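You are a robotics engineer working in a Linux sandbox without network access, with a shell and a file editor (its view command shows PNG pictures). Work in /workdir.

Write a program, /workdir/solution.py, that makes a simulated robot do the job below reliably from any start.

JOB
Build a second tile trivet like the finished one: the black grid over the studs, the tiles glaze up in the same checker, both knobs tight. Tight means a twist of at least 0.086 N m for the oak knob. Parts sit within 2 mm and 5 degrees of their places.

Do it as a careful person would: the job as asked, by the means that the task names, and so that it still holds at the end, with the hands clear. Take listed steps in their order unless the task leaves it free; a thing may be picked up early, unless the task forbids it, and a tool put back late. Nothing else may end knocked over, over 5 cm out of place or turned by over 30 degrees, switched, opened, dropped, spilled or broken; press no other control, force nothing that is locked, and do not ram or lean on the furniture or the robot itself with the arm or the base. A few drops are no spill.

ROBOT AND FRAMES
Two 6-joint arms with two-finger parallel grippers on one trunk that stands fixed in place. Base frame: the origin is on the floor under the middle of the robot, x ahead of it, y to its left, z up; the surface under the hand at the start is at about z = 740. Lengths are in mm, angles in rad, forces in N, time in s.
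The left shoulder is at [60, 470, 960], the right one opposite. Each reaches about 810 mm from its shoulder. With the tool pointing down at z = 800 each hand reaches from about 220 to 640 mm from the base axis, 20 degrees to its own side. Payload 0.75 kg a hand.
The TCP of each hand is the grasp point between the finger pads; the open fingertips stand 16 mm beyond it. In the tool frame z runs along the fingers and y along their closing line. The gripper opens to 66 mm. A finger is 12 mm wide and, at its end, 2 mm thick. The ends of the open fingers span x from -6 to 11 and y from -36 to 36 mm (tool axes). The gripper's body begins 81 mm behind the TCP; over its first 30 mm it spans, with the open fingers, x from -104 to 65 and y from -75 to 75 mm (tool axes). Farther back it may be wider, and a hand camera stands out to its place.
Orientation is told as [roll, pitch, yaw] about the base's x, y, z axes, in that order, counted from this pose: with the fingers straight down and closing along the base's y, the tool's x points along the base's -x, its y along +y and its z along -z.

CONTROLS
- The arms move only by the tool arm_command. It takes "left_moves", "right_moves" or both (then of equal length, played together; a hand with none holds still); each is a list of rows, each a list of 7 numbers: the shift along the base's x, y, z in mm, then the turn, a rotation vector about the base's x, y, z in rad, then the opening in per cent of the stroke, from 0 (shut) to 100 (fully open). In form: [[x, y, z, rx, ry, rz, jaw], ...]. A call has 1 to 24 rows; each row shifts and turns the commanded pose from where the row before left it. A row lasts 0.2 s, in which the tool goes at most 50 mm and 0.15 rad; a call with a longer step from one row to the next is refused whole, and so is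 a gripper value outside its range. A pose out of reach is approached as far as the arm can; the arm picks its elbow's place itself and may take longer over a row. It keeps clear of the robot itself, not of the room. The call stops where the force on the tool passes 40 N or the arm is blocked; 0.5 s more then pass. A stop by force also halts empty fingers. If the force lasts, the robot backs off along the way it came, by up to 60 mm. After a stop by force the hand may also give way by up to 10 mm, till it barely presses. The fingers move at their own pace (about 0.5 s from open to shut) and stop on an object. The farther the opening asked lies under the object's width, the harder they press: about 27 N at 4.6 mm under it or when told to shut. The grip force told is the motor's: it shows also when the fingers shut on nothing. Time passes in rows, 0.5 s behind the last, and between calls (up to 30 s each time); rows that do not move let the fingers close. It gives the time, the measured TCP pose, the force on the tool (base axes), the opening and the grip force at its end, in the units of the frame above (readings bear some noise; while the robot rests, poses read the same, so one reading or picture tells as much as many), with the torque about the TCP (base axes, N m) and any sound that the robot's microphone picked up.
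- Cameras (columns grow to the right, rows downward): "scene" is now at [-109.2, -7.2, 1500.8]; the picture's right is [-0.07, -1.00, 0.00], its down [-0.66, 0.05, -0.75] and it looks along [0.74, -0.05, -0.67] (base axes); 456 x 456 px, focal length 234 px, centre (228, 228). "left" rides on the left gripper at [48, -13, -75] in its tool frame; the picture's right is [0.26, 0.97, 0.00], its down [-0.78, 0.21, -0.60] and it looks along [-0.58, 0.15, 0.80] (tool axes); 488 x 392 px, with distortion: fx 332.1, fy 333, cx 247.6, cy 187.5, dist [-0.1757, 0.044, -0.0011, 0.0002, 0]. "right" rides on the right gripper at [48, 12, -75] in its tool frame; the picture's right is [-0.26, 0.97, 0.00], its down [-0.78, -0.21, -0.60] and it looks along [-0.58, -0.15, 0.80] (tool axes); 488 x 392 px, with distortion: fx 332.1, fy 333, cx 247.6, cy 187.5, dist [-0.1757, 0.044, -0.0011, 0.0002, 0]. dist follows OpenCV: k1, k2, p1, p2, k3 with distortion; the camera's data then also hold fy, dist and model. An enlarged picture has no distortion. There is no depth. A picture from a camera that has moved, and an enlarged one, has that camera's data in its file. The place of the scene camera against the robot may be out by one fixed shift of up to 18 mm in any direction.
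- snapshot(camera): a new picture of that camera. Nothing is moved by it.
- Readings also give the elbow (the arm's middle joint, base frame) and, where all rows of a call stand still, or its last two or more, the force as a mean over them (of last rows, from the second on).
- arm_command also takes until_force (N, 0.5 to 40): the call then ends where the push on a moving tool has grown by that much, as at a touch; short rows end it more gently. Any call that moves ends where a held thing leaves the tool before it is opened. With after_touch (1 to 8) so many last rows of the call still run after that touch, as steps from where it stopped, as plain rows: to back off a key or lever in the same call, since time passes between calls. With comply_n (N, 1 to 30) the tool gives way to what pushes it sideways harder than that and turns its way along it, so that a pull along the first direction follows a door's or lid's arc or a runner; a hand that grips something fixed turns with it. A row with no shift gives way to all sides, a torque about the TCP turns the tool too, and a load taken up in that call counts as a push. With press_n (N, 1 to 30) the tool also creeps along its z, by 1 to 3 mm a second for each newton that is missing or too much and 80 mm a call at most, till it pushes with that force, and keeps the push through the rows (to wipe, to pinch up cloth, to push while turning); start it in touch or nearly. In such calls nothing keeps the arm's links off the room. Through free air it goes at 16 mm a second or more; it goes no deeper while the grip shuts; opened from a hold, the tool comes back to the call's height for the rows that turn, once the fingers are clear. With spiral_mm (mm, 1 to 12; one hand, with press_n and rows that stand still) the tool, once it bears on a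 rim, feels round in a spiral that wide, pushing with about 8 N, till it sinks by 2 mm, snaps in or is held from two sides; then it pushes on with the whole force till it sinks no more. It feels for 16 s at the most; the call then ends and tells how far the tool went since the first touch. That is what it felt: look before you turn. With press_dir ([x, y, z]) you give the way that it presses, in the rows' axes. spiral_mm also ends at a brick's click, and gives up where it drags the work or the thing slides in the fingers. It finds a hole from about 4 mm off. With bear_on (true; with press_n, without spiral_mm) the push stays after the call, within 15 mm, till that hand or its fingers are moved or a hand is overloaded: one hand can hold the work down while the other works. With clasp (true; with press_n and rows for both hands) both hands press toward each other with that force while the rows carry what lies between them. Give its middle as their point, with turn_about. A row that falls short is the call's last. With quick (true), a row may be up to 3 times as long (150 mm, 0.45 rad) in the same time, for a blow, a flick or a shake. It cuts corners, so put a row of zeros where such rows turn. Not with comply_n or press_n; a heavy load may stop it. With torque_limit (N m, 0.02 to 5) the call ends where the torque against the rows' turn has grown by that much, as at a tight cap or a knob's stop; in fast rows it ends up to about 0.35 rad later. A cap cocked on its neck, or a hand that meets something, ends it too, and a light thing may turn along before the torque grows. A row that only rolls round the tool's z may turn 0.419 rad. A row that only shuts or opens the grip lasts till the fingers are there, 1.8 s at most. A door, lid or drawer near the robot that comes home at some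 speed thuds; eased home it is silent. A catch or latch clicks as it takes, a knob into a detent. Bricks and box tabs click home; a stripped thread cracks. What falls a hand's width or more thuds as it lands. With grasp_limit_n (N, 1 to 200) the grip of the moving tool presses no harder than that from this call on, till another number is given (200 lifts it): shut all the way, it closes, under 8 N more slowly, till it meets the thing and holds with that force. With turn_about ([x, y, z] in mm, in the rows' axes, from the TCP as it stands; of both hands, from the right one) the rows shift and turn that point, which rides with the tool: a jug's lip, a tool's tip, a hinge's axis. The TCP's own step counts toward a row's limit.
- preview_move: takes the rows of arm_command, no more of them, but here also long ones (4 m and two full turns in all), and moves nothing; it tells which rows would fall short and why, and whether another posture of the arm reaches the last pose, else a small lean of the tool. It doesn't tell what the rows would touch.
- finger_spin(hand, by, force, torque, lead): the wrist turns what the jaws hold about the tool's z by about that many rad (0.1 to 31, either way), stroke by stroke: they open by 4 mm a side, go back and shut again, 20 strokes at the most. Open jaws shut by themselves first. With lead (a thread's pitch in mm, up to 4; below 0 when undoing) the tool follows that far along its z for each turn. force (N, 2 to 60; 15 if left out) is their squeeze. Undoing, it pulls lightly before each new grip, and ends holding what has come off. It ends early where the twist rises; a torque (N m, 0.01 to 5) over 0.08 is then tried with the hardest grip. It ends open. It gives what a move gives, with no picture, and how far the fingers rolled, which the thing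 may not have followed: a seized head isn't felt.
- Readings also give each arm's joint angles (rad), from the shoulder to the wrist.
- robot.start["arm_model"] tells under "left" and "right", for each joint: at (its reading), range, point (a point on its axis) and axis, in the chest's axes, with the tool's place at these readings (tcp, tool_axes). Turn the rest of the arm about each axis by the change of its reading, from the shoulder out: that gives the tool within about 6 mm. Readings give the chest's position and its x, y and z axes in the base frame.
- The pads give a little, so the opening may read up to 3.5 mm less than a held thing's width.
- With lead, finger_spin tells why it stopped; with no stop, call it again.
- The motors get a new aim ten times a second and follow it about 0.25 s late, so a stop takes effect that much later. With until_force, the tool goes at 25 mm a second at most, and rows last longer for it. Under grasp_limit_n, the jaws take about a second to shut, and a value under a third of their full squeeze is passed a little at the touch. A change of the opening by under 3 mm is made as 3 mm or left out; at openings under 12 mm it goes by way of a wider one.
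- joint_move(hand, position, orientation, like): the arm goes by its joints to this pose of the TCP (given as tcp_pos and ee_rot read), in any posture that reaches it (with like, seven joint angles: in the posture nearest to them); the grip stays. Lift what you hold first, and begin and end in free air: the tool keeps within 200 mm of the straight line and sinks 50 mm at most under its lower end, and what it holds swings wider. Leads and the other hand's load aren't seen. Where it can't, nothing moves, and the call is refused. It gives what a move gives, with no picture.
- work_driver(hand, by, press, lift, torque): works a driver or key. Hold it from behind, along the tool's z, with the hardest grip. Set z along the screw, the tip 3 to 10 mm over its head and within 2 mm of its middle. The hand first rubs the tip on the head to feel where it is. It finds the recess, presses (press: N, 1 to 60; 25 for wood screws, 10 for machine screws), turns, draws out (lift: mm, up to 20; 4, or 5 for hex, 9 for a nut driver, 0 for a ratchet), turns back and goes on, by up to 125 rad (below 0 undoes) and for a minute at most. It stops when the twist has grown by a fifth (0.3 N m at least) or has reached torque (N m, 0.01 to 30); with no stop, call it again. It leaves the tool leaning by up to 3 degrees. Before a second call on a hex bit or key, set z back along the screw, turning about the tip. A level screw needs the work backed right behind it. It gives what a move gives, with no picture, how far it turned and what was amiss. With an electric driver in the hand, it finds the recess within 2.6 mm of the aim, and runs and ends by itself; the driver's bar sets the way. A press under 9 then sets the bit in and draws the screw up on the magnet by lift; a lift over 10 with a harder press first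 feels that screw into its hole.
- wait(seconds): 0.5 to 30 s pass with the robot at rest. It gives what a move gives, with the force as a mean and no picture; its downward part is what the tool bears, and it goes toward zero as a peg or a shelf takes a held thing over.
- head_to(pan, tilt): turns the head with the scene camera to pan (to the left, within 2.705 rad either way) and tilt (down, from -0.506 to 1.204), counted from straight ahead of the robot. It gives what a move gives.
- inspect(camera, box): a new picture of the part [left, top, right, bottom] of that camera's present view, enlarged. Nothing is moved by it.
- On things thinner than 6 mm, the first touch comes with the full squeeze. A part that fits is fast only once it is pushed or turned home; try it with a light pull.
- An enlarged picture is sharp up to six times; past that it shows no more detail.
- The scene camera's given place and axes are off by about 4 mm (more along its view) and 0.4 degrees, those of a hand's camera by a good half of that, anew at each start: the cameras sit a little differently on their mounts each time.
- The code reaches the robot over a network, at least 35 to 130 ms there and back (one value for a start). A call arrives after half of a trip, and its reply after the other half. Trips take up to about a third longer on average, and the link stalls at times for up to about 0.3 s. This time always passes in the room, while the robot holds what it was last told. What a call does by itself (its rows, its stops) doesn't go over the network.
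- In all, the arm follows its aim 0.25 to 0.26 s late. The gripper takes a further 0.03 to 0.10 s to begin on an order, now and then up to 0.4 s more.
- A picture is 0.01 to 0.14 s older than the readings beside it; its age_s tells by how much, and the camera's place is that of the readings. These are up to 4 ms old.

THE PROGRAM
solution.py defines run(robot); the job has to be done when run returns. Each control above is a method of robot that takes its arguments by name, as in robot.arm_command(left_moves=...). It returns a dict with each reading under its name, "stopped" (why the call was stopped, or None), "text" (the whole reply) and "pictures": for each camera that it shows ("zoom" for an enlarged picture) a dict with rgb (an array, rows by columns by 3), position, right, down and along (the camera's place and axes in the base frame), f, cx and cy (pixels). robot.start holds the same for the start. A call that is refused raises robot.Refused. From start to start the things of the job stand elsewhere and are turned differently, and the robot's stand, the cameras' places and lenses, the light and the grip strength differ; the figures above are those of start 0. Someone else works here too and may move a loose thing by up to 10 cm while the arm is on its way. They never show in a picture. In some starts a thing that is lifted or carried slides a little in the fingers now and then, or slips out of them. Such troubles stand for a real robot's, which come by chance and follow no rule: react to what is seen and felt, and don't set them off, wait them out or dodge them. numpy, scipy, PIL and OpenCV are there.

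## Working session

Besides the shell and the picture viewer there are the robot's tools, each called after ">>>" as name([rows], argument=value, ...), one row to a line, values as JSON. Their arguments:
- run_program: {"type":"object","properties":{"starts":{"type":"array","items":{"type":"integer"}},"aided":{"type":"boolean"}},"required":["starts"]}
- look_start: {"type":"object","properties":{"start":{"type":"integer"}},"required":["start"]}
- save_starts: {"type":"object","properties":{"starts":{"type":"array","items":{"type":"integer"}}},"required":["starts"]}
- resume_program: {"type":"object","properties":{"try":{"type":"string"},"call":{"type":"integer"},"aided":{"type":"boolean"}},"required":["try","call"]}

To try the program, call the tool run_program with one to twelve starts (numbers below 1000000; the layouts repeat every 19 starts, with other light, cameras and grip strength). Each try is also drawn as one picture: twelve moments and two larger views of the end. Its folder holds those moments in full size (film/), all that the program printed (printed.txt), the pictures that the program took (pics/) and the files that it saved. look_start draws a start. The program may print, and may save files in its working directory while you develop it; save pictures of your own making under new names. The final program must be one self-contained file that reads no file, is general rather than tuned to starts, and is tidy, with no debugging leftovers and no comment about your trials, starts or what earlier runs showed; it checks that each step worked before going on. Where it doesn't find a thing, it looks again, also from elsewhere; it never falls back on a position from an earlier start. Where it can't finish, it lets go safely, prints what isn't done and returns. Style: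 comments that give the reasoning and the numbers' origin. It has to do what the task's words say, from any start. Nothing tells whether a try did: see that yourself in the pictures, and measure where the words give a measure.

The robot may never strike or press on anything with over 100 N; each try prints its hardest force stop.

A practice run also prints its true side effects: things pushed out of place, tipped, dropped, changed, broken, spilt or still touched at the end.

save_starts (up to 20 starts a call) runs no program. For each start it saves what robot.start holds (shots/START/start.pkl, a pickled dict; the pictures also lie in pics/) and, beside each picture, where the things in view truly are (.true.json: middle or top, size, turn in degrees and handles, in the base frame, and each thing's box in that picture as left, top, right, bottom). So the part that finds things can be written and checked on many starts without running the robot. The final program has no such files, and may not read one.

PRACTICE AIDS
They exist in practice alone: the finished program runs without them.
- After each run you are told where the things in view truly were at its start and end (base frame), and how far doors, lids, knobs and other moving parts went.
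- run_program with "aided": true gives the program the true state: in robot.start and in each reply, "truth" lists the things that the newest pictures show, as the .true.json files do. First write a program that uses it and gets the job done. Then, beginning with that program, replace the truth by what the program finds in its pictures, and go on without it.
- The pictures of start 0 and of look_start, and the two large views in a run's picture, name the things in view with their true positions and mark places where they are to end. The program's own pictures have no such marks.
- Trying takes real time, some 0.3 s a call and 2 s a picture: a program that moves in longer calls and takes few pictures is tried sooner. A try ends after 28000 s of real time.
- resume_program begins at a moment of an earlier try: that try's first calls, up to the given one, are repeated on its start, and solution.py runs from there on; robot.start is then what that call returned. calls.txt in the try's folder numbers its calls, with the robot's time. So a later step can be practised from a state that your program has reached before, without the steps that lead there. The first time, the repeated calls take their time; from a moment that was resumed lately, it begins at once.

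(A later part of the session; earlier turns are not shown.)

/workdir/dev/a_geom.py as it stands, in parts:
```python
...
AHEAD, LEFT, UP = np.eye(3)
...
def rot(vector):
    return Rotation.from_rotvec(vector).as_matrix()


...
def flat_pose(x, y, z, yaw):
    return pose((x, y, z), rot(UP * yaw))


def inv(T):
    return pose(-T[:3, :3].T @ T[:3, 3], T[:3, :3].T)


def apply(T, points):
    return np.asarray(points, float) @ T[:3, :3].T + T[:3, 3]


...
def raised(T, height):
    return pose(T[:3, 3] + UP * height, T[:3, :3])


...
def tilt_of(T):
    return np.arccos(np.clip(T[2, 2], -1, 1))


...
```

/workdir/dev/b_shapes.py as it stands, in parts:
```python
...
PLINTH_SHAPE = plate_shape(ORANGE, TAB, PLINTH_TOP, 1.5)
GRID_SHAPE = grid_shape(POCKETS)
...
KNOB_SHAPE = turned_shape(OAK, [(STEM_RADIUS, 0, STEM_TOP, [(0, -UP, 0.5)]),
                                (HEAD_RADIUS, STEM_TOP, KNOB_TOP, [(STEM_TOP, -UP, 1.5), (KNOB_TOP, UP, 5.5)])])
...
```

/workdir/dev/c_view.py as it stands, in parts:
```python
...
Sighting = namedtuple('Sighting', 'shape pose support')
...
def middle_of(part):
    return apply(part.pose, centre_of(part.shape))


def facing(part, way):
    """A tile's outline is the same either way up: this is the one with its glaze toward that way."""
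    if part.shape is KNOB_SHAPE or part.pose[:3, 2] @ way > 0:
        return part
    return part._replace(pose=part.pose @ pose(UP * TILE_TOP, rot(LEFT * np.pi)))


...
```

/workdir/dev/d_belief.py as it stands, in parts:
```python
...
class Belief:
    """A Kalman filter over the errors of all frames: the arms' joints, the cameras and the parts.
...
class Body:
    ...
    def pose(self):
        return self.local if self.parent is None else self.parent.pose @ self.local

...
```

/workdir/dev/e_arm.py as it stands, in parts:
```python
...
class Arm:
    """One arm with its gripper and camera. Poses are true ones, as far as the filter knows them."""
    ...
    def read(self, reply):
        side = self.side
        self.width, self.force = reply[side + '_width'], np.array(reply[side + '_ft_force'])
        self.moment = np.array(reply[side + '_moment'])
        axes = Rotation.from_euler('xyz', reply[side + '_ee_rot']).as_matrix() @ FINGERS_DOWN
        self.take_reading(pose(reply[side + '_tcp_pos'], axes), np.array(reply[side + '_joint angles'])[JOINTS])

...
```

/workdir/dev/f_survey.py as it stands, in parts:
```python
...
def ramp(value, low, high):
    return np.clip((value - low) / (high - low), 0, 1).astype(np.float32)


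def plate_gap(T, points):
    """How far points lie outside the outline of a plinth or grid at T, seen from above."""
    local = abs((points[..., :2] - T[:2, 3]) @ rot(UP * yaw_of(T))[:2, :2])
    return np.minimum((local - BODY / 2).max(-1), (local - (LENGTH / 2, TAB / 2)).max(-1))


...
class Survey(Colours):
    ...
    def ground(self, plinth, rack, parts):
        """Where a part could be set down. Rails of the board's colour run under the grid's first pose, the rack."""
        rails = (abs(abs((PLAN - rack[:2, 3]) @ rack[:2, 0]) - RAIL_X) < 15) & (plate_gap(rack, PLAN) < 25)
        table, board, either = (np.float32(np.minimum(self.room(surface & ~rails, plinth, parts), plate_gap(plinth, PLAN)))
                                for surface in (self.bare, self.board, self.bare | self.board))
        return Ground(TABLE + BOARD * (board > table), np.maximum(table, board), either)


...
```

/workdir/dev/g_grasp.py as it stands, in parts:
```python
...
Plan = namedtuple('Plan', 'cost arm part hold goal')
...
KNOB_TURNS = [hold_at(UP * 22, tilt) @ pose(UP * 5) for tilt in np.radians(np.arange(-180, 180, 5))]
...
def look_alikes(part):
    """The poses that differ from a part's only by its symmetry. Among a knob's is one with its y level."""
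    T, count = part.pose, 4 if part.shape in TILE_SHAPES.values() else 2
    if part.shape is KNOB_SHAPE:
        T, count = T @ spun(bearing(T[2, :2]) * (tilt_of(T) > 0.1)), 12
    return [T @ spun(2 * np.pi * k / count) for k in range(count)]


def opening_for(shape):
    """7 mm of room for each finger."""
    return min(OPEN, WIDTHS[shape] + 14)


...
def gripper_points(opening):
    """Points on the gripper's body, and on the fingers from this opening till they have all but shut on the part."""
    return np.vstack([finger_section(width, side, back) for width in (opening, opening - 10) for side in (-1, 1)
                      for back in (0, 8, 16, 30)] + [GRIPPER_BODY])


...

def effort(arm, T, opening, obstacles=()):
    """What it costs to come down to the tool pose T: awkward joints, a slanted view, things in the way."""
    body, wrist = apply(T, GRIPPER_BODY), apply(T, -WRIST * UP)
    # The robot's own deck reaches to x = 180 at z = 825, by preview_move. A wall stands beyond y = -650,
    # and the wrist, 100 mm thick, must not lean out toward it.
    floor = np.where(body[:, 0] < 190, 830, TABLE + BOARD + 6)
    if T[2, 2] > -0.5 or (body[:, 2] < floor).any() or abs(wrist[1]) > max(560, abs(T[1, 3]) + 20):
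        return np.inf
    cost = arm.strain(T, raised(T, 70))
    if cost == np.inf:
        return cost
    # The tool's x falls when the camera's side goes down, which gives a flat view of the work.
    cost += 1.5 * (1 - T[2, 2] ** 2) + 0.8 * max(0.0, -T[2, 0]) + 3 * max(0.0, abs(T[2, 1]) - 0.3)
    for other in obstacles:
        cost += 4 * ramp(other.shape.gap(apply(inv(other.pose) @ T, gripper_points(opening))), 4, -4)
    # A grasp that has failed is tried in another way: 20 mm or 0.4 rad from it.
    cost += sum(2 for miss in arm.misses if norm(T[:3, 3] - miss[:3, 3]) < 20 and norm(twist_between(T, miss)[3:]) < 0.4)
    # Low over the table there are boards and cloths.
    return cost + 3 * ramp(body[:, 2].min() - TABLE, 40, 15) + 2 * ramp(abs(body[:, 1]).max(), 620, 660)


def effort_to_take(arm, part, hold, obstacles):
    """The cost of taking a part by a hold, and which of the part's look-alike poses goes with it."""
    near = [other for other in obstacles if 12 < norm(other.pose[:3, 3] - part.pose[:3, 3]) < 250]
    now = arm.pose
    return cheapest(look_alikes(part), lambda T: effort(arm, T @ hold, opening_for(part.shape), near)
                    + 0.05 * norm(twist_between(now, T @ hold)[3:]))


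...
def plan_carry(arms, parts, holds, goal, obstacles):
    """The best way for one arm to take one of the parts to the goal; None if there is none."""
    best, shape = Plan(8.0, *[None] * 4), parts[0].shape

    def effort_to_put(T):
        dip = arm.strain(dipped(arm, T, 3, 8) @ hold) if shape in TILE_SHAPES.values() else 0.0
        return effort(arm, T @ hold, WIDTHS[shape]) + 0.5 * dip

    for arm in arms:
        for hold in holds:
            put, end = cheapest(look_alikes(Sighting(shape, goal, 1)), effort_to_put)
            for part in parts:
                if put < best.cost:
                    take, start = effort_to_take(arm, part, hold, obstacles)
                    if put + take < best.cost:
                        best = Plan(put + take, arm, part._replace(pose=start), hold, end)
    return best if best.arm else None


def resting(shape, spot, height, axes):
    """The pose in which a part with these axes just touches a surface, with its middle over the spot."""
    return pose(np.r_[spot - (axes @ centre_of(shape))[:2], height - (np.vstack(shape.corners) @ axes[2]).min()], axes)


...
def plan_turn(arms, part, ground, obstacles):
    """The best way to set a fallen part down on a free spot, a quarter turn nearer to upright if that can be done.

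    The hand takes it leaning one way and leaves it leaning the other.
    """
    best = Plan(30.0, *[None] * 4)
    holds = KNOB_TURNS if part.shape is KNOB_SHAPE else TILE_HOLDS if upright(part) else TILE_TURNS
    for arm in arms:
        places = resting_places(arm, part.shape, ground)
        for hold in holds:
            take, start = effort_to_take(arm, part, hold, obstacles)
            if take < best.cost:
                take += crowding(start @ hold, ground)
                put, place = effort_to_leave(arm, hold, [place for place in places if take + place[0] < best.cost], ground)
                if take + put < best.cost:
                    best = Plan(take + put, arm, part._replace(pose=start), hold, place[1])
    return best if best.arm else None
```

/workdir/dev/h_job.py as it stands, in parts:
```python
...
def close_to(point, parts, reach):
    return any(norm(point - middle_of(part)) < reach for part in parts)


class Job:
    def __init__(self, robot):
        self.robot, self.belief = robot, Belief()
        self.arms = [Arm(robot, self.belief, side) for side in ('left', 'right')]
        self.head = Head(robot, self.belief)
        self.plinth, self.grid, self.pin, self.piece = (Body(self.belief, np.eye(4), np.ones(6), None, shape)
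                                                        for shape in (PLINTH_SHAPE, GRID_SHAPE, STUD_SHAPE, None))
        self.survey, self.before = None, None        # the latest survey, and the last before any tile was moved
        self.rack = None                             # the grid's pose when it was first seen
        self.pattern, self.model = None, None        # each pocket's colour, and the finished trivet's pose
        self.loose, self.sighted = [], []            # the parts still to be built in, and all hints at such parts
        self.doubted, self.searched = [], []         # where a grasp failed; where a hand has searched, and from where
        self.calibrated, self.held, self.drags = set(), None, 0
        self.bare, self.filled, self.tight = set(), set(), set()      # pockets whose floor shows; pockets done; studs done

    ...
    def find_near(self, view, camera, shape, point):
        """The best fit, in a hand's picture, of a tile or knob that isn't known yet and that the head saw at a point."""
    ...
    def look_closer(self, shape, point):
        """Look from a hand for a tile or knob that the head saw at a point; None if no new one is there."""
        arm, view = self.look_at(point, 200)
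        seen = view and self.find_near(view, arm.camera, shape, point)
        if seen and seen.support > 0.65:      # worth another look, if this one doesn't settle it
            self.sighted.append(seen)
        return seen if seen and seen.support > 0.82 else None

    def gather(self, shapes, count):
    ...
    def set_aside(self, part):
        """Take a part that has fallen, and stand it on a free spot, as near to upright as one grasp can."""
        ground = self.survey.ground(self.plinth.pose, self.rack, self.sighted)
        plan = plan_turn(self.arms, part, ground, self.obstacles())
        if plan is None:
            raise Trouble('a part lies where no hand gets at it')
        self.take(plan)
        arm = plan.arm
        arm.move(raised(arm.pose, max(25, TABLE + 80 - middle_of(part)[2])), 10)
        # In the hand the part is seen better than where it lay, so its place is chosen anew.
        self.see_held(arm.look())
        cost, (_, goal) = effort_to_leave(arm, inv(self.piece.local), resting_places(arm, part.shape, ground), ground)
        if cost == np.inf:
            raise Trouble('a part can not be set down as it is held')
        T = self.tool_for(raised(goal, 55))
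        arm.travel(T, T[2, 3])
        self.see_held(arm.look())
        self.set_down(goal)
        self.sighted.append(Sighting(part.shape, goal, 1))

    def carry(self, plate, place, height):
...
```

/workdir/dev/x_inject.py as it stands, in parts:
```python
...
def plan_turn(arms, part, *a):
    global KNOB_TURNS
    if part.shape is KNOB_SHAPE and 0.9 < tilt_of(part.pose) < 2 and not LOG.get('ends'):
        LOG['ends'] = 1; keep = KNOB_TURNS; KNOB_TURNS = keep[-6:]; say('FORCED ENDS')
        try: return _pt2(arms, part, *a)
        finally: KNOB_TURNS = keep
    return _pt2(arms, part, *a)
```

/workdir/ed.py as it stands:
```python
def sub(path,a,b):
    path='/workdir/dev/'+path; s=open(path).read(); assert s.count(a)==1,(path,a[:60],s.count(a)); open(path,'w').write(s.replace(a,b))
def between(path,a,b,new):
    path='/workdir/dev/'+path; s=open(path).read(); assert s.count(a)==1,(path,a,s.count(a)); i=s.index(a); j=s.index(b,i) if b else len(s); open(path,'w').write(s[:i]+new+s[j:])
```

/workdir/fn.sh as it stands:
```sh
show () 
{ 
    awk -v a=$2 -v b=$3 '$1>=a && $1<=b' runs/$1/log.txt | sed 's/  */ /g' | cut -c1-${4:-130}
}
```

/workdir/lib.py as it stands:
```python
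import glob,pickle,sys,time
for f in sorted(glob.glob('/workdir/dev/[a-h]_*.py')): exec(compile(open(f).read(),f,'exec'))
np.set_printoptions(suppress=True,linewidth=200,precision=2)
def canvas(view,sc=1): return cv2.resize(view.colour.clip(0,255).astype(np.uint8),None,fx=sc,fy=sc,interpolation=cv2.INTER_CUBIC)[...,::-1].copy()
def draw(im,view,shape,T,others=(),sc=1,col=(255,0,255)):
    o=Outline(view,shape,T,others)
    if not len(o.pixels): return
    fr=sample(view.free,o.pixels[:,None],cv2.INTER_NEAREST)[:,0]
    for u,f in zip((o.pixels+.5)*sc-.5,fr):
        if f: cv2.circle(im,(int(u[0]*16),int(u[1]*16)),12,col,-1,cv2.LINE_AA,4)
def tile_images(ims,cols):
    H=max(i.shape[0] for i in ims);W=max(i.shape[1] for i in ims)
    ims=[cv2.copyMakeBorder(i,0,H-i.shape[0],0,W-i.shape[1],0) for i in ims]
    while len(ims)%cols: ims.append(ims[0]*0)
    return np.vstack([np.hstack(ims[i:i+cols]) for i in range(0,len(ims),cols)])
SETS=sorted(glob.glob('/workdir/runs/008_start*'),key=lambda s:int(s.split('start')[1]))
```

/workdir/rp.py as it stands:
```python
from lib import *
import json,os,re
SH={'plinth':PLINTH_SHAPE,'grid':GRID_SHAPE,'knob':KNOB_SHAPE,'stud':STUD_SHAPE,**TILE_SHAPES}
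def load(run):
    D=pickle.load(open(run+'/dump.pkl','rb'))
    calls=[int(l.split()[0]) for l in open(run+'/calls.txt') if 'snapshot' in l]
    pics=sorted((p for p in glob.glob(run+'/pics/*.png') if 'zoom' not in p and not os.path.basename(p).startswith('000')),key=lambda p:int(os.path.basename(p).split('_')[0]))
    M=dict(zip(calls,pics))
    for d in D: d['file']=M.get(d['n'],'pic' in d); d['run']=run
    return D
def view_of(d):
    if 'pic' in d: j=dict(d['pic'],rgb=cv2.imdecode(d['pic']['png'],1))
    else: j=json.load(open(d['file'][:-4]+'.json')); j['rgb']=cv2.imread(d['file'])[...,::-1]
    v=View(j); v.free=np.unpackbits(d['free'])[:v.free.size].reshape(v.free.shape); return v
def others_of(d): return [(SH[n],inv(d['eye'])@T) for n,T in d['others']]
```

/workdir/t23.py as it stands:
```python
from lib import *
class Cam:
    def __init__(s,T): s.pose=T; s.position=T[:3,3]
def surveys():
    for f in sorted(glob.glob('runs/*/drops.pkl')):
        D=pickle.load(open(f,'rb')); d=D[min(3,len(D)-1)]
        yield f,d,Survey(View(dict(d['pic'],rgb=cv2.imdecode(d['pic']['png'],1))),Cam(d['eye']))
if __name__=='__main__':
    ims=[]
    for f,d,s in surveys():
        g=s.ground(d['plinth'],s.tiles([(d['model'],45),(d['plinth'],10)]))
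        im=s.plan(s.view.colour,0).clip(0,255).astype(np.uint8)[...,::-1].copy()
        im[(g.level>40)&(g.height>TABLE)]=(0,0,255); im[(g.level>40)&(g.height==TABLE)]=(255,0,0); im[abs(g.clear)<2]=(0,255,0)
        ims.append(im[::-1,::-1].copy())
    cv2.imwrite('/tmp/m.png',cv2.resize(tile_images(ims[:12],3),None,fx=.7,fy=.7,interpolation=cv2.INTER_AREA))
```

```bash
cd /workdir; cp -r dev dev_bak_1705; cat > /tmp/e.py <<'EOF'
import sys; sys.path.insert(0,'/workdir')
from ed import *
sub('g_grasp.py','def effort(arm, T, opening, obstacles=()):','def effort(arm, T, opening, obstacles=(), caution=4):')
sub('g_grasp.py','cost += 4 * ramp(other.shape.gap','cost += caution * ramp(other.shape.gap')
sub('g_grasp.py','def effort_to_take(arm, part, hold, obstacles):','def effort_to_take(arm, part, hold, obstacles, caution=4):')
sub('g_grasp.py','opening_for(part.shape), near)\n','opening_for(part.shape), near, caution)\n')
sub('g_grasp.py','''    The hand takes it leaning one way and leaves it leaning the other.
    """
    best = Plan(30.0, *[None] * 4)''','''    The hand takes it leaning one way and leaves it leaning the other. A finger that would land on something
    costs as much as a grasp that gains no turn, so that a part in a tight spot is first just lifted out.
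    """
    best = Plan(42.0, *[None] * 4)''')
sub('g_grasp.py','''            take, start = effort_to_take(arm, part, hold, obstacles)
            if take < best.cost:
                take += crowding''','''            take, start = effort_to_take(arm, part, hold, obstacles, 14)
            if take < best.cost:
                take += crowding''')
sub('h_job.py','''        self.calibrated, self.held, self.drags = set(), None, 0
''','''        self.aside = []                              # the part that was last set aside, as it was left
        self.calibrated, self.held, self.drags = set(), None, 0
''')
sub('h_job.py','''        seen = view and self.find_near(view, arm.camera, shape, point)
''','''        seen = view and self.find_near(view, arm.camera, shape, point)
        # Standing on edge, glaze mirrors the board and can pass for clay. A tile faces the way that it was left.
        if seen and abs(seen.pose[2, 2]) < 0.3 and close_to(middle_of(seen), self.aside, 25):
            seen = facing(seen, self.aside[0].pose[:3, 2])
''')
sub('h_job.py','''        self.sighted.append(Sighting(part.shape, goal, 1))
''','''        self.aside = [Sighting(part.shape, goal, 1)]
        self.sighted += self.aside
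''')
EOF
python /tmp/e.py; diff -r dev dev_bak_1705 | head -70; cat dev/z_log.py | head -150; . ./fn.sh; grep -n "plan_turn\|turn " runs/044_start72/log.txt | head -20
```

```text
diff -r dev/g_grasp.py dev_bak_1705/g_grasp.py
59c59
< def effort(arm, T, opening, obstacles=(), caution=4):
---
> def effort(arm, T, opening, obstacles=()):
73c73
<         cost += caution * ramp(other.shape.gap(apply(inv(other.pose) @ T, gripper_points(opening))), 4, -4)
---
>         cost += 4 * ramp(other.shape.gap(apply(inv(other.pose) @ T, gripper_points(opening))), 4, -4)
80c80
< def effort_to_take(arm, part, hold, obstacles, caution=4):
---
> def effort_to_take(arm, part, hold, obstacles):
84c84
<     return cheapest(look_alikes(part), lambda T: effort(arm, T @ hold, opening_for(part.shape), near, caution)
---
>     return cheapest(look_alikes(part), lambda T: effort(arm, T @ hold, opening_for(part.shape), near)
154,155c154
<     The hand takes it leaning one way and leaves it leaning the other. A finger that would land on something
<     costs as much as a grasp that gains no turn, so that a part in a tight spot is first just lifted out.
---
>     The hand takes it leaning one way and leaves it leaning the other.
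157c156
<     best = Plan(42.0, *[None] * 4)
---
>     best = Plan(30.0, *[None] * 4)
162c161
<             take, start = effort_to_take(arm, part, hold, obstacles, 14)
---
>             take, start = effort_to_take(arm, part, hold, obstacles)
diff -r dev/h_job.py dev_bak_1705/h_job.py
32d31
<         self.aside = []                              # the part that was last set aside, as it was left
234,236d232
<         # Standing on edge, glaze mirrors the board and can pass for clay. A tile faces the way that it was left.
<         if seen and abs(seen.pose[2, 2]) < 0.3 and close_to(middle_of(seen), self.aside, 25):
<             seen = facing(seen, self.aside[0].pose[:3, 2])
415,416c411
<         self.aside = [Sighting(part.shape, goal, 1)]
<         self.sighted += self.aside
---
>         self.sighted.append(Sighting(part.shape, goal, 1))


# ================= development harness
import time, traceback, functools, pickle
np.set_printoptions(suppress=True, linewidth=200, precision=2)
LOG = dict(depth=0, clock=0, calls=0, n=0, view=None, im=None, truth=None)
LINES = []; DUMP = []; T0 = time.process_time()
def say(*a): LINES.append(f"{LOG['calls']:4d} {LOG['clock']:5.0f} " + '  ' * LOG['depth'] + ' '.join(str(x) for x in a))
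def show(T): return f"{T[:3,3].round(1)} yaw{np.degrees(yaw_of(T)):.1f} tilt{np.degrees(tilt_of(T)):.1f}"
def name(s): return {PLINTH_SHAPE:'plinth',GRID_SHAPE:'grid',KNOB_SHAPE:'knob',STUD_SHAPE:'stud',TILE_SHAPES['green']:'green',TILE_SHAPES['cream']:'cream'}.get(s,'grid')
class Spy:
    def __init__(s, robot):
        s.r = robot; s.Refused = robot.Refused; s.start = dict(robot.start); LOG['truth'] = s.start.get('truth')
        if 'arm_model' not in s.start or s.start['clock'] > 0.5:
            s.start = dict(robot.wait(seconds=2)); s.start['arm_model'] = MODEL; LOG['resumed'] = True
            s.start['pictures'] = {h: robot.snapshot(camera=h)['pictures'][h] for h in ('left', 'right')}
    def __getattr__(s, n):
        def f(**k):
            if LOG['calls'] > LOG.get('most', 1000) or time.process_time() - T0 > LOG.get('cpu', 500): say('CAPPED'); raise SystemExit
            r = getattr(s.r, n)(**k); LOG['calls'] += 1; LOG['clock'] = r.get('clock', LOG['clock'])
            if r.get('truth'): LOG['truth'] = r['truth']
            t = [l for l in r['text'].split('\n') if l and not l.startswith(('left_', 'right_', 'chest', 'head', 'clock', 'stops so', 'left joints', 'right joints', 'picture', 'truth'))]
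            if t and n not in ('snapshot', 'inspect', 'head_to'): say('>>', n, ' | '.join(t)[:300])
            return r
        return f
def flush():
    if LOG['im'] is not None: cv2.imwrite(f"d{LOG['n']:04d}.jpg", LOG['im'], [cv2.IMWRITE_JPEG_QUALITY, 85])
    LOG['im'] = LOG['view'] = None
def paint(view, shape, T, others, ok):
    if LOG['view'] is not view:
        flush(); LOG['view'] = view; LOG['n'] = LOG['calls']; LOG['im'] = view.colour.clip(0, 255).astype(np.uint8)[..., ::-1].copy()
    o = Outline(view, shape, T, others)
    if len(o.pixels):
        for u, f in zip(o.pixels, sample(view.free, o.pixels[:, None], cv2.INTER_NEAREST)[:, 0]):
            if f: cv2.circle(LOG['im'], (int(u[0] * 16), int(u[1] * 16)), 10, (255, 0, 255) if ok else (0, 0, 255), -1, cv2.LINE_AA, 4)
def wrap_method(cls, n, before=None, after=None):
    f = getattr(cls, n)
    def g(s, *a, **k):
        if before: say(n, before(s, *a, **k))
        LOG['depth'] += bool(before)
        try: r = f(s, *a, **k)
        finally: LOG['depth'] -= bool(before)
        if after: say(n + ':', after(s, r, *a, **k))
        return r
    setattr(cls, n, g)
_vi = View.__init__
def vi(s, p): _vi(s, p); s.raw = p
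View.__init__ = vi
def keep(v):
    if not hasattr(v, 'kept'): v.kept = dict({k: x for k, x in v.raw.items() if k != 'rgb'}, png=cv2.imencode('.png', np.clip(v.raw['rgb'], 0, 255).astype(np.uint8), [cv2.IMWRITE_PNG_COMPRESSION, 1])[1])
    return v.kept
_see = Body.see
def see(s, view, camera, others=(), needed=0.55, doubts=()):
    if view.lens is not None:
        T, sl = s.belief.relation(camera, s); DUMP.append(dict(pic=keep(view), kind='held' if isinstance(s.parent, Arm) else 'see', n=LOG['calls'], free=np.packbits(view.free), eye=camera.pose, shape=name(s.shape), T=T, spread=sl @ s.belief.cov @ sl.T, others=[(name(o.shape), o.pose) for o in others if o is not s]))
    T0 = inv(camera.pose) @ s.pose; c0 = np.trace(s.belief.cov); f0 = s.fit(view, camera, others)[2] if doubts else 1; ok = _see(s, view, camera, others, needed, doubts); T = inv(camera.pose) @ s.pose; d = twist_between(T0, T)
    paint(view, s.shape, T, [(o.shape, inv(camera.pose) @ o.pose) for o in others if o is not s], ok)
    say(f"see {name(s.shape)} {s.support:.2f}{f' WIDE{f0:.2f}' if doubts and s.support != f0 else ''} d{norm(d[:3]):.1f}/{np.degrees(norm(d[3:])):.1f}", show(s.pose) if not isinstance(s.parent, Arm) else 'held ' + show(inv(s.local)))
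    return ok
Body.see = see
_bs = best_stance
def best_stance(view, eye, shape, stances, middles, others=(), *a, **k):
    r = _bs(view, eye, shape, stances, middles, others, *a, **k)
    if view.lens is not None: DUMP.append(dict(pic=keep(view), kind='stance', n=LOG['calls'], free=np.packbits(view.free), eye=eye, shape=name(shape), middles=middles, others=[(name(o.shape), o.pose) for o in others], out=r.pose))
    paint(view, shape, inv(eye) @ r.pose, [(o.shape, inv(eye) @ o.pose) for o in others], r.support > .6)
    if view.lens is not None: say(f"stance {name(r.shape)} {r.support:.2f} off{(middle_of(r)-np.mean(middles,0)).round()}", show(r.pose), true_near(middle_of(r), 'knob' if shape is KNOB_SHAPE else ' tile') or '')
    return r
def miss(a, T):
    m = twist_between(T @ pose(FINGERTIP), a.pose @ pose(FINGERTIP)); return f"miss{m[:3].round(1)} {np.degrees(m[3:]).round(1)} F{a.force.round(0)}"
wrap_method(Arm, 'settle', None, lambda s, r, T, *a, **k: f"{r} " + miss(s, T))
wrap_method(Arm, 'push', None, lambda s, r, P, *a: miss(s, P[-1]))
wrap_method(Arm, 'travel', None, lambda s, r, T, h: f"{s.side} " + miss(s, raised(T, max(0, h - T[2, 3]))))
wrap_method(Arm, 'grip', None, lambda s, r, o: f"{o:.0f} -> {s.width}")
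wrap_method(Job, 'take_stock', lambda s: '', lambda s, r: f"edge {s.survey.edge} on {s.grid_on} filled {len(s.filled)} loose " + ' '.join(f"{name(p.shape)[0]}{p.pose[:3,3].round().astype(int)}{p.support:.2f}" for p in s.loose))
wrap_method(Job, 'grab', lambda s, arm, body, hold: f"{arm.side} {name(body.shape)} tilt{np.degrees(np.arcsin(-(body.pose@hold)[2,0])):.0f} q{arm.joints}")
wrap_method(Job, 'release', lambda s, *a, **k: 'at ' + show(s.held.part.pose))
for _n in ('drag', 'lay_grid', 'set_tile', 'screw_knob', 'set_aside', 'put_on', 'set_down', 'slide_in', 'thread_grid', 'swing_grid', 'thread_knob', 'tighten', 'mend_grip'):
    wrap_method(Job, _n, lambda s, *a: (f"cost {a[0].cost:.1f} to " + show(a[0].goal[-1]) if isinstance(a[0], Plan) else str(a[0])[:12]) if a else '')
_fp = Job.find_plates
def fp(s, survey):
    if LOG.pop('resumed', 0):
        P = survey.plinths()[:1]; G = [g for g in survey.grids() if g[0, 3] < 560 and abs(g[1, 3]) < 190]
        if G and (not P or norm(G[0][:2, 3] - P[0][:2, 3]) < 25):
            s.rack = next((flat_pose(*t['centre'], np.radians(t['yaw'])) for t in LOG['truth'] or [] if t['name'] == 'grid board'), G[0]); s.read_model(survey, survey.grids()); s.plinth.put(G[0], lying(6, .05)); s.grid.put(raised(G[0], PLINTH_TOP), lying(.4, .003, .1, .001), s.plinth)
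            s.set_filled({p for p in POCKETS if survey.colour_at(s.seat(p), TILE_TOP, 6) == s.pattern[p]})
            if 'REF' in globals():
                d = pickle.load(open(REF, 'rb'))[0]; r = Survey(View(dict(d['pic'], rgb=cv2.imdecode(d['pic']['png'], 1))), s.head.camera); tk = [(s.model, 45), (d['plinth'], 10)]
                P = inv(d['eye']) @ d['plinth']
                if d['plinth'][:3, 0] @ s.plinth.pose[:3, 0] < 0: P = P @ spun(np.pi)
                s.before = Stock(r, P, r.tiles(tk) + r.knobs(tk)); s.piece.put(s.plinth.pose, [1] * 6)
    _fp(s, survey)
Job.find_plates = fp
def truth(*names):
    say('TRUE', ' | '.join(f"{t['name'][-6:]} {t['centre']} y{t['yaw']} t{t['tilt']}" + str({k: v for k, v in t.items() if k not in ('name', 'centre', 'yaw', 'tilt', 'size', 'box', 'foot_top_z')} or '') for t in LOG['truth'] or [] if any(n in t['name'] for n in names)))
wrap_method(Arm, 'roll', None, lambda s, r, a, *_, **k: f"{a:.2f} {bool(r)} lag {s.sense*(s.aim[5]-s.joints[5]):.3f} M{s.moment[2]} w{s.width} at{s.position.round(1)}")
wrap_method(Arm, 'twist', None, lambda s, r: f'{r:.3f} last {-s.moment @ s.reading[:3, 2]:.3f} tilt {180-np.degrees(tilt_of(s.pose)):.1f}')
wrap_method(Job, 'slide_in', None, lambda s, r, seat: f"{r} {(inv(s.grid.pose @ seat) @ s.piece.pose)[:3, 3]}")
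wrap_method(Job, 'thread_knob', None, lambda s, r, seat, sh: f"{r} {(inv(s.plinth.pose @ seat) @ s.piece.pose)[:3, 3]}")
wrap_method(Job, 'thread_grid', None, lambda s, r, seat: f"{r} {show(inv(s.plinth.pose @ seat) @ s.grid.pose)}")
def true_near(p, word):
    c = [t for t in LOG['truth'] or [] if word in t['name'] and 'board' not in t['name']]
    t = min(c, key=lambda t: norm(np.array(t['centre']) - p), default=None)
    return t and f"TRUE z{t['centre'][2]:.0f} t{t['tilt']}"
_tp = try_pose
def try_pose(view, eye, shape, T, sigmas, others=()):
    LOG['tp'] = r = _tp(view, eye, shape, T, sigmas, others)
    if shape is KNOB_SHAPE and sigmas[0] == 1.5:
        paint(view, shape, inv(eye) @ r.pose, [], True); say(f'knob check {r.support:.2f}', (inv(T) @ r.pose)[:3, 3], true_near(T[:3, 3], 'knob') or '')
    return r
_ct = Job.check_tile
def ct(s, view, camera, pocket):
    out = _ct(s, view, camera, pocket); seat = s.seat(pocket); r = LOG['tp']; l = inv(seat) @ r.pose
    paint(view, r.shape, inv(camera.pose) @ r.pose, [(o.shape, inv(camera.pose) @ o.pose) for o in s.around(seat)], out[0])
    say('check', 'head' if view.lens is None else 'hand', pocket, out[0], f"{r.support:.2f} xy{norm(l[:2,3]):.1f} z{l[2,3]:.1f} t{np.degrees(tilt_of(l)):.1f} y{np.degrees(yaw_of(l)):.1f}", true_near(seat[:3, 3], ' tile') or '')
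    return out
Job.check_tile = ct
_pt = plan_turn
def plan_turn(*a):
    t = time.process_time(); p = _pt(*a)
    if p: say(f'turn cost {p.cost:.1f} {p.arm.side} lean {np.degrees(np.arcsin(-(p.part.pose@p.hold)[2,0])):.0f}>{np.degrees(np.arcsin(-(p.goal@p.hold)[2,0])):.0f}', show(p.part.pose), '->', show(p.goal), f'{time.process_time()-t:.0f}s')
    return p
wrap_method(Job, 'gather', lambda s, sh, n: n, lambda s, r, *a: ' '.join(f"{name(p.shape)[0]}{middle_of(p).round().astype(int)}t{np.degrees(tilt_of(p.pose)):.0f}" for p in r))
_Trouble = Trouble.__init__
Trouble.__init__ = lambda s, m: (say('TROUBLE', m), _Trouble(s, m))[1]
_work = Job.work
def work(s):
    try: return _work(s)
    except Trouble: raise
    except Exception as e:
        say('EXC', traceback.format_exc()[-600:])
        if type(e).__name__ != 'Refused': raise SystemExit
        raise
Job.work = work
_run = run
def run(robot):
    t = time.process_time()
    try: _run(Spy(robot))
    except SystemExit: pass
    except Exception: say('EXC', traceback.format_exc()[-500:])
    pickle.dump(DUMP, open('dump.pkl', 'wb')); flush(); say('cpu', round(time.process_time() - t)); open('log.txt', 'w').write('\n'.join(LINES) + '\n')
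    print('\n'.join(l[:110] for l in LINES if 'EXC' in l or 'cpu' in l or 'CAPPED' in l)[-700:])
155: 183   352   turn cost 0.2 left lean 0>-6 [398.4  52.4 765.2] yaw-156.5 tilt0.0 -> [437.3 428.  742. ] yaw0.0 tilt5.7 1s
484: 502   958     turn cost 6.4 right lean -0>-0 [ 456.1 -149.3  750.7] yaw61.4 tilt79.9 -> [ 464.  -271.9  767. ] yaw90.0 tilt95.7 1s
518: 531  1017     turn cost 6.1 right lean 50>-34 [ 463.9 -272.1  758.4] yaw-92.1 tilt90.3 -> [ 436.  -474.4  740.9] yaw90.0 tilt5.7 3s
582: 586  1137     turn cost 16.9 right lean 41>-34 [ 368.1 -100.8  775. ] yaw-92.8 tilt169.9 -> [ 464.  -271.9  767. ] yaw-90.0 tilt95.7 3s
608: 606  1187     turn cost 18.1 right lean 42>-34 [ 367.9 -101.7  777.4] yaw-155.9 tilt171.1 -> [ 464.  -271.9  767. ] yaw-90.0 tilt95.7 3s
633: 627  1238     turn cost 19.1 right lean -18>54 [ 368.3 -100.   773.2] yaw56.0 tilt168.4 -> [ 452.6 -276.6  767. ] yaw135.0 tilt95.7 3s
658: 647  1282     turn cost 18.6 right lean -26>49 [367.2 -99.9 774.5] yaw87.4 tilt169.8 -> [ 452.6 -276.6  767. ] yaw135.0 tilt95.7 3s
689: 671  1340     turn cost 18.1 right lean -27>49 [ 366.5 -101.1  774.9] yaw29.7 tilt170.6 -> [ 452.6 -276.6  767. ] yaw135.0 tilt95.7 4s
715: 690  1386     turn cost 18.6 right lean -27>49 [ 365.3 -100.7  775.7] yaw100.6 tilt171.2 -> [ 452.6 -276.6  767. ] yaw135.0 tilt95.7 4s
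756: 724  1477     turn cost 19.0 right lean 39>-39 [ 368.  -100.5  773.6] yaw-61.3 tilt169.5 -> [ 464.  -304.1  767. ] yaw90.0 tilt95.7 3s
785: 748  1535     turn cost 18.2 right lean 43>-34 [ 366.3 -101.4  774.3] yaw-149.6 tilt171.6 -> [ 464.  -271.9  767. ] yaw-90.0 tilt95.7 3s
968: 967  1974     turn cost 18.3 right lean 41>-34 [ 367.4 -100.8  774.5] yaw-93.2 tilt169.6 -> [ 464.  -271.9  767. ] yaw-90.0 tilt95.7 3s
994: 987  2019     turn cost 19.5 right lean 39>-44 [ 362.7 -106.5  772.8] yaw-14.7 tilt177.2 -> [ 464.  -304.1  767. ] yaw90.0 tilt95.7 3s
1019:1010  2066     turn cost 19.0 left lean -25>49 [ 362.6 -111.5  773.2] yaw-96.2 tilt169.5 -> [442.  342.1 767. ] yaw90.0 tilt95.7 3s
1044:1034  2120     turn cost 18.3 left lean 35>-39 [ 363.  -111.6  772.3] yaw85.1 tilt170.1 -> [442.  309.9 767. ] yaw90.0 tilt95.7 3s
1070:1057  2167     turn cost 16.3 right lean 38>-34 [ 363.5 -111.9  772.8] yaw95.6 tilt168.3 -> [ 464.  -271.9  767. ] yaw-90.0 tilt95.7 3s
1211:1167  2447     turn cost 17.1 left lean 32>-44 [ 364.2 -111.8  771.6] yaw114.7 tilt170.5 -> [442.  309.9 767. ] yaw90.0 tilt95.7 3s
1345:1278  2714     turn cost 15.7 right lean -28>44 [ 362.  -111.8  773. ] yaw-99.0 tilt168.2 -> [ 452.6 -276.6  767. ] yaw135.0 tilt95.7 3s
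1487:1391  3007     turn cost 17.1 right lean -10>-10 [ 362.6 -112.2  770.8] yaw174.5 tilt169.1 -> [ 372.  -268.   772.3] yaw-135.0 tilt180.0 3s
1520:1420  3062     turn cost 9.6 right lean -25>49 [ 376.  -262.1  772.3] yaw82.4 tilt169.0 -> [ 460.6 -278.6  767. ] yaw135.0 tilt95.7 3s
```

```bash
cd /workdir; sed -n 570,583p runs/044_start72/log.txt | cut -c1-170; cat > t36.py <<'EOF'
from rp import *
class Rb: start=pickle.load(open('shots/0/start.pkl','rb'))
B=Belief(); arms=[Arm(Rb,B,s) for s in('left','right')]
from t23 import surveys
f,d,sv=next(iter(surveys()))
rack=[flat_pose(*t['centre'],np.radians(t['yaw'])) for t in d['truth'] if t['name']=='grid board'][0]
g=sv.ground(d['plinth'],rack,[])
import sys
P=flat_pose(*map(float,sys.argv[1:3]),740,np.radians(float(sys.argv[3]))); obs=[Sighting(PLINTH_SHAPE,P,1),Sighting(GRID_SHAPE,raised(P,20),1)]
L=lambda x,y: apply(P,(x,y,0))[:2]
cases=[((368,-100.8),-90,170)]+[(L(-101,-41),az,tl) for az,tl in((0,170),(90,71),(0,71),(45,71),(135,71))]+[(L(0,-102),0,71),(L(0,-102),90,71),(L(0,-102),0,170),((450,-300),30,71),((450,-300),30,170)]
for mid,az,tl in cases:
    T=resting(KNOB_SHAPE,np.array(mid,float),740,rot(UP*np.radians(az))@rot(LEFT*np.radians(tl)))
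    t=time.time(); p=plan_turn(arms,Sighting(KNOB_SHAPE,T,1),g,obs)
    if p is None: print(mid,az,tl,None); continue
    tool=p.part.pose@p.hold
    gap=min(o.shape.gap(apply(inv(o.pose)@tool,gripper_points(opening_for(KNOB_SHAPE)))) for o in obs)
    print(np.round(mid),az,tl,p.arm.side,round(p.cost,1),'ends' if abs(p.hold[2,1])>.9 else 'side',f'gap {gap:.1f} lean {180-np.degrees(tilt_of(tool)):.0f}','goal tilt',np.degrees(tilt_of(p.goal)).round(),f'{time.time()-t:.0f}s')
EOF
```

```text
 583  1110   check head (0, 1) True 1.00 xy0.6 z0.5 t0.7 y-0.3 TRUE z766 t0
 583  1110   check head (1, -1) True 0.99 xy0.6 z0.1 t0.1 y-0.1 TRUE z766 t0
 583  1110   check head (1, 0) True 1.00 xy0.5 z0.3 t0.7 y-0.2 TRUE z766 t0
 583  1110   check head (1, 1) True 0.98 xy0.1 z0.1 t2.6 y-1.1 TRUE z766 t0
 583  1110 take_stock: edge 306.0 on True filled 9 loose k[ 539 -457  741]0.94 k[ 368 -100  772]0.92
 583  1110 screw_knob 
 583  1110   gather 2
 585  1137     travel: right miss[ 0.1 -0.3 -1.2] [-0.1  0.2 -0.4] F[-5. -8.  2.]
 586  1137     see grid 1.00 d0.8/0.1 [412.1  -0.3 759.9] yaw-92.6 tilt0.2
 586  1137     stance knob 0.95 off[  9.  -3. -11.] [ 368.1 -100.8  775. ] yaw179.6 tilt169.9 TRUE z756 t169
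 586  1137   gather: k[ 539 -457  757]t0 k[ 367 -103  759]t170
 586  1137   set_aside Sighting(sha
 586  1137     turn cost 16.9 right lean 41>-34 [ 368.1 -100.8  775. ] yaw-92.8 tilt169.9 -> [ 464.  -271.9  767. ] yaw-90.0 tilt95.7 3s
 588  1150     travel: right miss[-0.2 -1.8 -2. ] [-0.3 -0.3  0.6] F[ 9.  6. -4.]
```

```bash
cd /workdir; OMP_NUM_THREADS=1 python t36.py 412.1 -0.3 -92.6 2>&1 | tail -14
```

```text
[ 368. -101.] -90 170 right 28.5 side gap -8.6 lean 30 goal tilt 96.0 3s
[376. 102.] 0 170 left 29.7 side gap -8.9 lean 30 goal tilt 96.0 2s
[376. 102.] 90 71 left 24.1 side gap -1.2 lean 43 goal tilt 6.0 2s
[376. 102.] 0 71 left 25.4 side gap -8.3 lean 26 goal tilt 6.0 2s
[376. 102.] 45 71 left 21.9 side gap -1.9 lean 31 goal tilt 6.0 2s
[376. 102.] 135 71 left 18.6 side gap -2.0 lean 31 goal tilt 6.0 2s
[310.   4.] 0 71 left 9.0 side gap 2.9 lean 29 goal tilt 96.0 2s
[310.   4.] 90 71 right 7.1 ends gap 4.0 lean 21 goal tilt 96.0 2s
[310.   4.] 0 170 right 16.1 side gap 7.2 lean 55 goal tilt 96.0 2s
[ 450 -300] 30 71 right 1.7 side gap 71.9 lean 26 goal tilt 6.0 2s
[ 450 -300] 30 170 right 8.5 side gap 72.6 lean 30 goal tilt 96.0 2s
```

```bash
cd /workdir; cat > t37.py <<'EOF'
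exec(open('t36.py').read().split('cases=')[0])
for mid,az,tl in [((368,-100.8),-90,170),((362.6,-112.2),174,169),(L(-101,-41),0,170),(L(-101,-41),0,71)]:
    T=resting(KNOB_SHAPE,np.array(mid,float),740,rot(UP*np.radians(az))@rot(LEFT*np.radians(tl)))
    part=Sighting(KNOB_SHAPE,T,1); out=[]
    for h in KNOB_TURNS:
        for A in look_alikes(part):
            tool=A@h
            if tool[2,2]>-0.5: continue
            gaps=[o.shape.gap(apply(inv(o.pose)@tool,gripper_points(opening_for(KNOB_SHAPE)))) for o in obs]
            out.append((min(gaps),gaps,180-np.degrees(tilt_of(tool)),tool,h))
    out.sort(key=lambda e:-e[0]); print(np.round(mid),az,tl, 'plate gap', plate_gap(P,middle_of(part)).round(1))
    for e in out[:4]: print('  ',np.round(e[1],1),round(e[2]),'ends' if abs(e[4][2,1])>.9 else 'side',[round(float(effort(a,e[3],43)),1) for a in arms])
EOF
OMP_NUM_THREADS=1 python t37.py 412.1 -0.3 -92.6 2>&1 | tail -24
```

```text
[ 368. -101.] -90 170 plate gap 15.6
   [-5.5 -2.8] 26 side [inf, 0.9]
   [-5.6 -2.6] 31 side [inf, 2.3]
   [-5.7 -2.7] 31 side [inf, 1.1]
   [-5.8 -2.7] 36 side [inf, 3.9]
[ 363. -112.] 174 169 plate gap 20.5
   [3.8 3.8] 56 side [inf, inf]
   [3.6 3.6] 56 side [inf, inf]
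   [3.6 3.4] 51 side [inf, inf]
   [3.4 3.3] 51 side [inf, 5.3]
[376. 102.] 0 170 plate gap 15.2
   [-4.  -2.1] 46 side [3.8, inf]
   [-4.4 -2.5] 51 side [inf, inf]
   [-4.6 -2.4] 41 side [2.4, 3.0]
   [-4.6 -2.5] 41 side [inf, inf]
[376. 102.] 0 71 plate gap 15.2
   [-2.3 -1.8] 45 side [inf, inf]
   [-2.3 -1.8] 45 side [inf, inf]
   [-2.3 -2.1] 57 side [inf, inf]
   [-2.1 -2.3] 41 side [inf, inf]
```

```bash
cd /workdir; grep -n "WIDTHS\|opening_for" dev/[a-h]_*.py dev/x_inject.py | cut -c1-200; cat dev/x_inject.py; cat dev/x_ref.py dev/x_true.py; grep -n "turn cost\|TROUBLE" runs/044_start58/log.txt | head -30 | cut -c1-170
```

```text
dev/g_grasp.py:6:WIDTHS = {PLINTH_SHAPE: TAB, GRID_SHAPE: PITCH - POCKET, KNOB_SHAPE: 2 * HEAD_RADIUS,
dev/g_grasp.py:43:def opening_for(shape):
dev/g_grasp.py:45:    return min(OPEN, WIDTHS[shape] + 14)
dev/g_grasp.py:84:    return cheapest(look_alikes(part), lambda T: effort(arm, T @ hold, opening_for(part.shape), near, caution)
dev/g_grasp.py:103:        return effort(arm, T @ hold, WIDTHS[shape]) + 0.5 * dip
dev/h_job.py:303:        if abs(arm.width - WIDTHS[body.shape]) > 4:
dev/h_job.py:313:        if abs(arm.width - WIDTHS[body.shape]) > 4:
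dev/h_job.py:327:        arm.grip(min(OPEN, WIDTHS[body.shape] + room))
dev/h_job.py:344:        arm.jaw = opening_for(part.shape)
dev/h_job.py:362:        arm.jaw = opening_for(part.shape)
dev/h_job.py:392:            arm.grip(opening_for(piece.shape))
dev/h_job.py:495:        arm.jaw = opening_for(GRID_SHAPE)
dev/h_job.py:544:        arm.grip(WIDTHS[GRID_SHAPE] + 8)
dev/h_job.py:664:        arm.grip(opening_for(KNOB_SHAPE) - 3)
dev/h_job.py:673:        if abs(arm.width - WIDTHS[KNOB_SHAPE]) > 5:
dev/h_job.py:682:            if abs(arm.width - WIDTHS[KNOB_SHAPE]) > 4:
dev/h_job.py:781:                if home is None or abs(arm.width - WIDTHS[body.shape]) > 4:

LOG['most'] = 1500; LOG['cpu'] = 900
_carry = Job.carry
def carry(s, plate, place, height):
    rng = LOG.setdefault('rng', np.random.default_rng(int(abs(s.robot.start['left_tcp_pos'][0]) * 10) + SEED))
    knob = s.held.part.shape is KNOB_SHAPE; kind = 'k' if knob else 't'
    if LOG.setdefault(kind, 0) < (2 if knob else 2) and rng.random() < (0.7 if knob else 0.25):
        LOG[kind] += 1; arm = s.held.arm
        T = s.tool_for(raised(plate.pose @ place, height)); u = rng.uniform(0.35, 1.0)
        a, b = arm.posture(raised(arm.pose, max(0, T[2, 3] - arm.position[2]))), arm.posture(T)
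        if a is not None and b is not None:
            M = arm.forward(a + u * (b - a) + arm.offsets)[0]; M = raised(M, T[2, 3] - M[2, 3])
            if arm.posture(M) is not None:
                arm.travel(M, M[2, 3])
                if rng.random() < 0.6:
                    for sg in rng.permutation([-1, 1]):
                        T2 = raised(M, 6) @ pose(axes=rot(LEFT * sg * rng.uniform(0.2, 0.6)))
                        if T2[2, 2] < -0.7 and arm.strain(T2) < 2: arm.move(T2); break
                say('INJECT', name(s.held.part.shape), show(s.held.part.pose))
                arm.grip(arm.width + 16); arm.move(raised(arm.pose, 25)); arm.grip(0)
                raise Trouble('injected drop')
    return _carry(s, plate, place, height)
Job.carry = carry
SEED = 2
SEED = 3
_pt2 = plan_turn
def plan_turn(arms, part, *a):
    global KNOB_TURNS
    if part.shape is KNOB_SHAPE and 0.9 < tilt_of(part.pose) < 2 and not LOG.get('ends'):
        LOG['ends'] = 1; keep = KNOB_TURNS; KNOB_TURNS = keep[-6:]; say('FORCED ENDS')
        try: return _pt2(arms, part, *a)
        finally: KNOB_TURNS = keep
    return _pt2(arms, part, *a)
REF='/workdir/runs/028_start4/drops.pkl'

for _n in ('thread_knob', 'tighten', 'slide_in', 'thread_grid'):
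    wrap_method(Job, _n, None, lambda s, r, *a: truth('knob', 'plinth') or '')
139: 164   277   TROUBLE the left arm stopped: stopped in row 11 (left hand): the held thing left the tool; the commanded pose is now the measured one
266: 290   490   TROUBLE injected drop
288: 306   513   turn cost 10.4 left lean -25>59 [546.  122.6 751.2] yaw-10.6 tilt180.0 -> [428.  346.8 770.2] yaw90.0 tilt95.7 2s
321: 336   566   turn cost 3.0 left lean 46>-30 [429.3 328.3 772.8] yaw100.9 tilt116.4 -> [426.9 236.9 761.8] yaw-135.0 tilt40.1 3s
353: 368   633   turn cost 9.0 left lean 45>-39 [437.9 238.9 755.7] yaw89.8 tilt180.0 -> [428.  346.8 770.2] yaw-90.0 tilt95.7 2s
389: 401   701   turn cost 1.9 left lean -35>15 [431.2 336.5 765.1] yaw122.1 tilt89.8 -> [433.1 249.1 761.8] yaw-135.0 tilt40.1 3s
421: 430   760   turn cost 9.7 left lean -30>54 [436.3 253.1 755.4] yaw45.0 tilt180.0 -> [428.  354.8 770.2] yaw90.0 tilt95.7 2s
453: 461   811   turn cost 1.9 left lean -35>15 [428.8 347.4 766.7] yaw46.1 tilt89.8 -> [433.1 257.1 761.8] yaw-135.0 tilt40.1 3s
485: 489   867   turn cost 9.3 left lean -30>54 [434.1 256.1 757.7] yaw49.7 tilt180.0 -> [428.  358.8 770.2] yaw90.0 tilt95.7 2s
516: 521   920   turn cost 2.1 left lean -30>25 [431.4 351.  765.5] yaw-48.5 tilt95.4 -> [359.1 183.1 752.8] yaw-135.0 tilt40.1 3s
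548: 549   978   turn cost 9.7 left lean 45>-39 [361.3 185.4 749.9] yaw44.9 tilt180.0 -> [428.  346.8 770.2] yaw-90.0 tilt95.7 2s
581: 578  1035   turn cost 2.0 left lean 20>-30 [430.9 330.1 762.2] yaw-121.0 tilt89.8 -> [426.9 238.9 761.8] yaw-135.0 tilt40.1 3s
613: 608  1094   turn cost 9.4 left lean -30>54 [425.8 238.2 757.4] yaw44.9 tilt179.9 -> [428.  346.8 770.2] yaw90.0 tilt95.7 2s
648: 643  1165   turn cost 1.9 left lean -35>15 [430.6 339.9 765.2] yaw86.1 tilt89.7 -> [433.1 249.1 761.8] yaw-135.0 tilt40.1 3s
680: 672  1222   turn cost 9.3 left lean -30>54 [433.8 249.4 757.7] yaw48.6 tilt180.0 -> [430.  350.8 770.2] yaw90.0 tilt95.7 2s
711: 700  1272   turn cost 2.6 left lean 32>-35 [432.1 337.3 769.9] yaw107.1 tilt107.5 -> [432.  252.4 761.8] yaw90.0 tilt40.1 3s
743: 731  1336   turn cost 9.0 left lean 45>-39 [433.3 250.6 755.8] yaw91.0 tilt180.0 -> [430.  352.8 770.2] yaw-90.0 tilt95.7 2s
778: 764  1408   turn cost 1.9 left lean -35>15 [435.5 342.8 764.6] yaw141.8 tilt89.9 -> [435.1 255.1 761.8] yaw-135.0 tilt40.1 3s
811: 794  1467   turn cost 9.6 left lean -30>54 [436.3 253.9 755.7] yaw44.0 tilt180.0 -> [430.  354.8 770.2] yaw90.0 tilt95.7 2s
814: 797  1477   TROUBLE a part is not where it was
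834: 811  1498   turn cost 8.8 left lean 45>-39 [495.  232.  763.4] yaw-135.7 tilt180.0 -> [430.  354.8 770.2] yaw-90.0 tilt95.7 2s
869: 844  1578   turn cost 2.7 left lean 41>-30 [432.2 335.9 772.7] yaw92.3 tilt110.7 -> [352.4 278.  752.8] yaw0.0 tilt40.1 3s
904: 876  1656   turn cost 9.8 left lean 45>-39 [351.9 277.2 750.3] yaw43.0 tilt179.9 -> [430.  354.8 770.2] yaw-90.0 tilt95.7 2s
940: 908  1727   turn cost 2.0 left lean 20>-30 [431.6 340.2 762.4] yaw-123.3 tilt89.9 -> [352.4 278.  752.8] yaw0.0 tilt40.1 3s
975: 939  1804   turn cost 10.2 left lean -25>59 [356.2 275.3 749.1] yaw89.8 tilt180.0 -> [430.  354.8 770.2] yaw90.0 tilt95.7 2s
978: 943  1811     TROUBLE the hand has come down on something
1000: 959  1847   turn cost 9.3 left lean -30>54 [357.2 278.  749.5] yaw179.8 tilt180.0 -> [430.  354.8 770.2] yaw90.0 tilt95.7 2s
```

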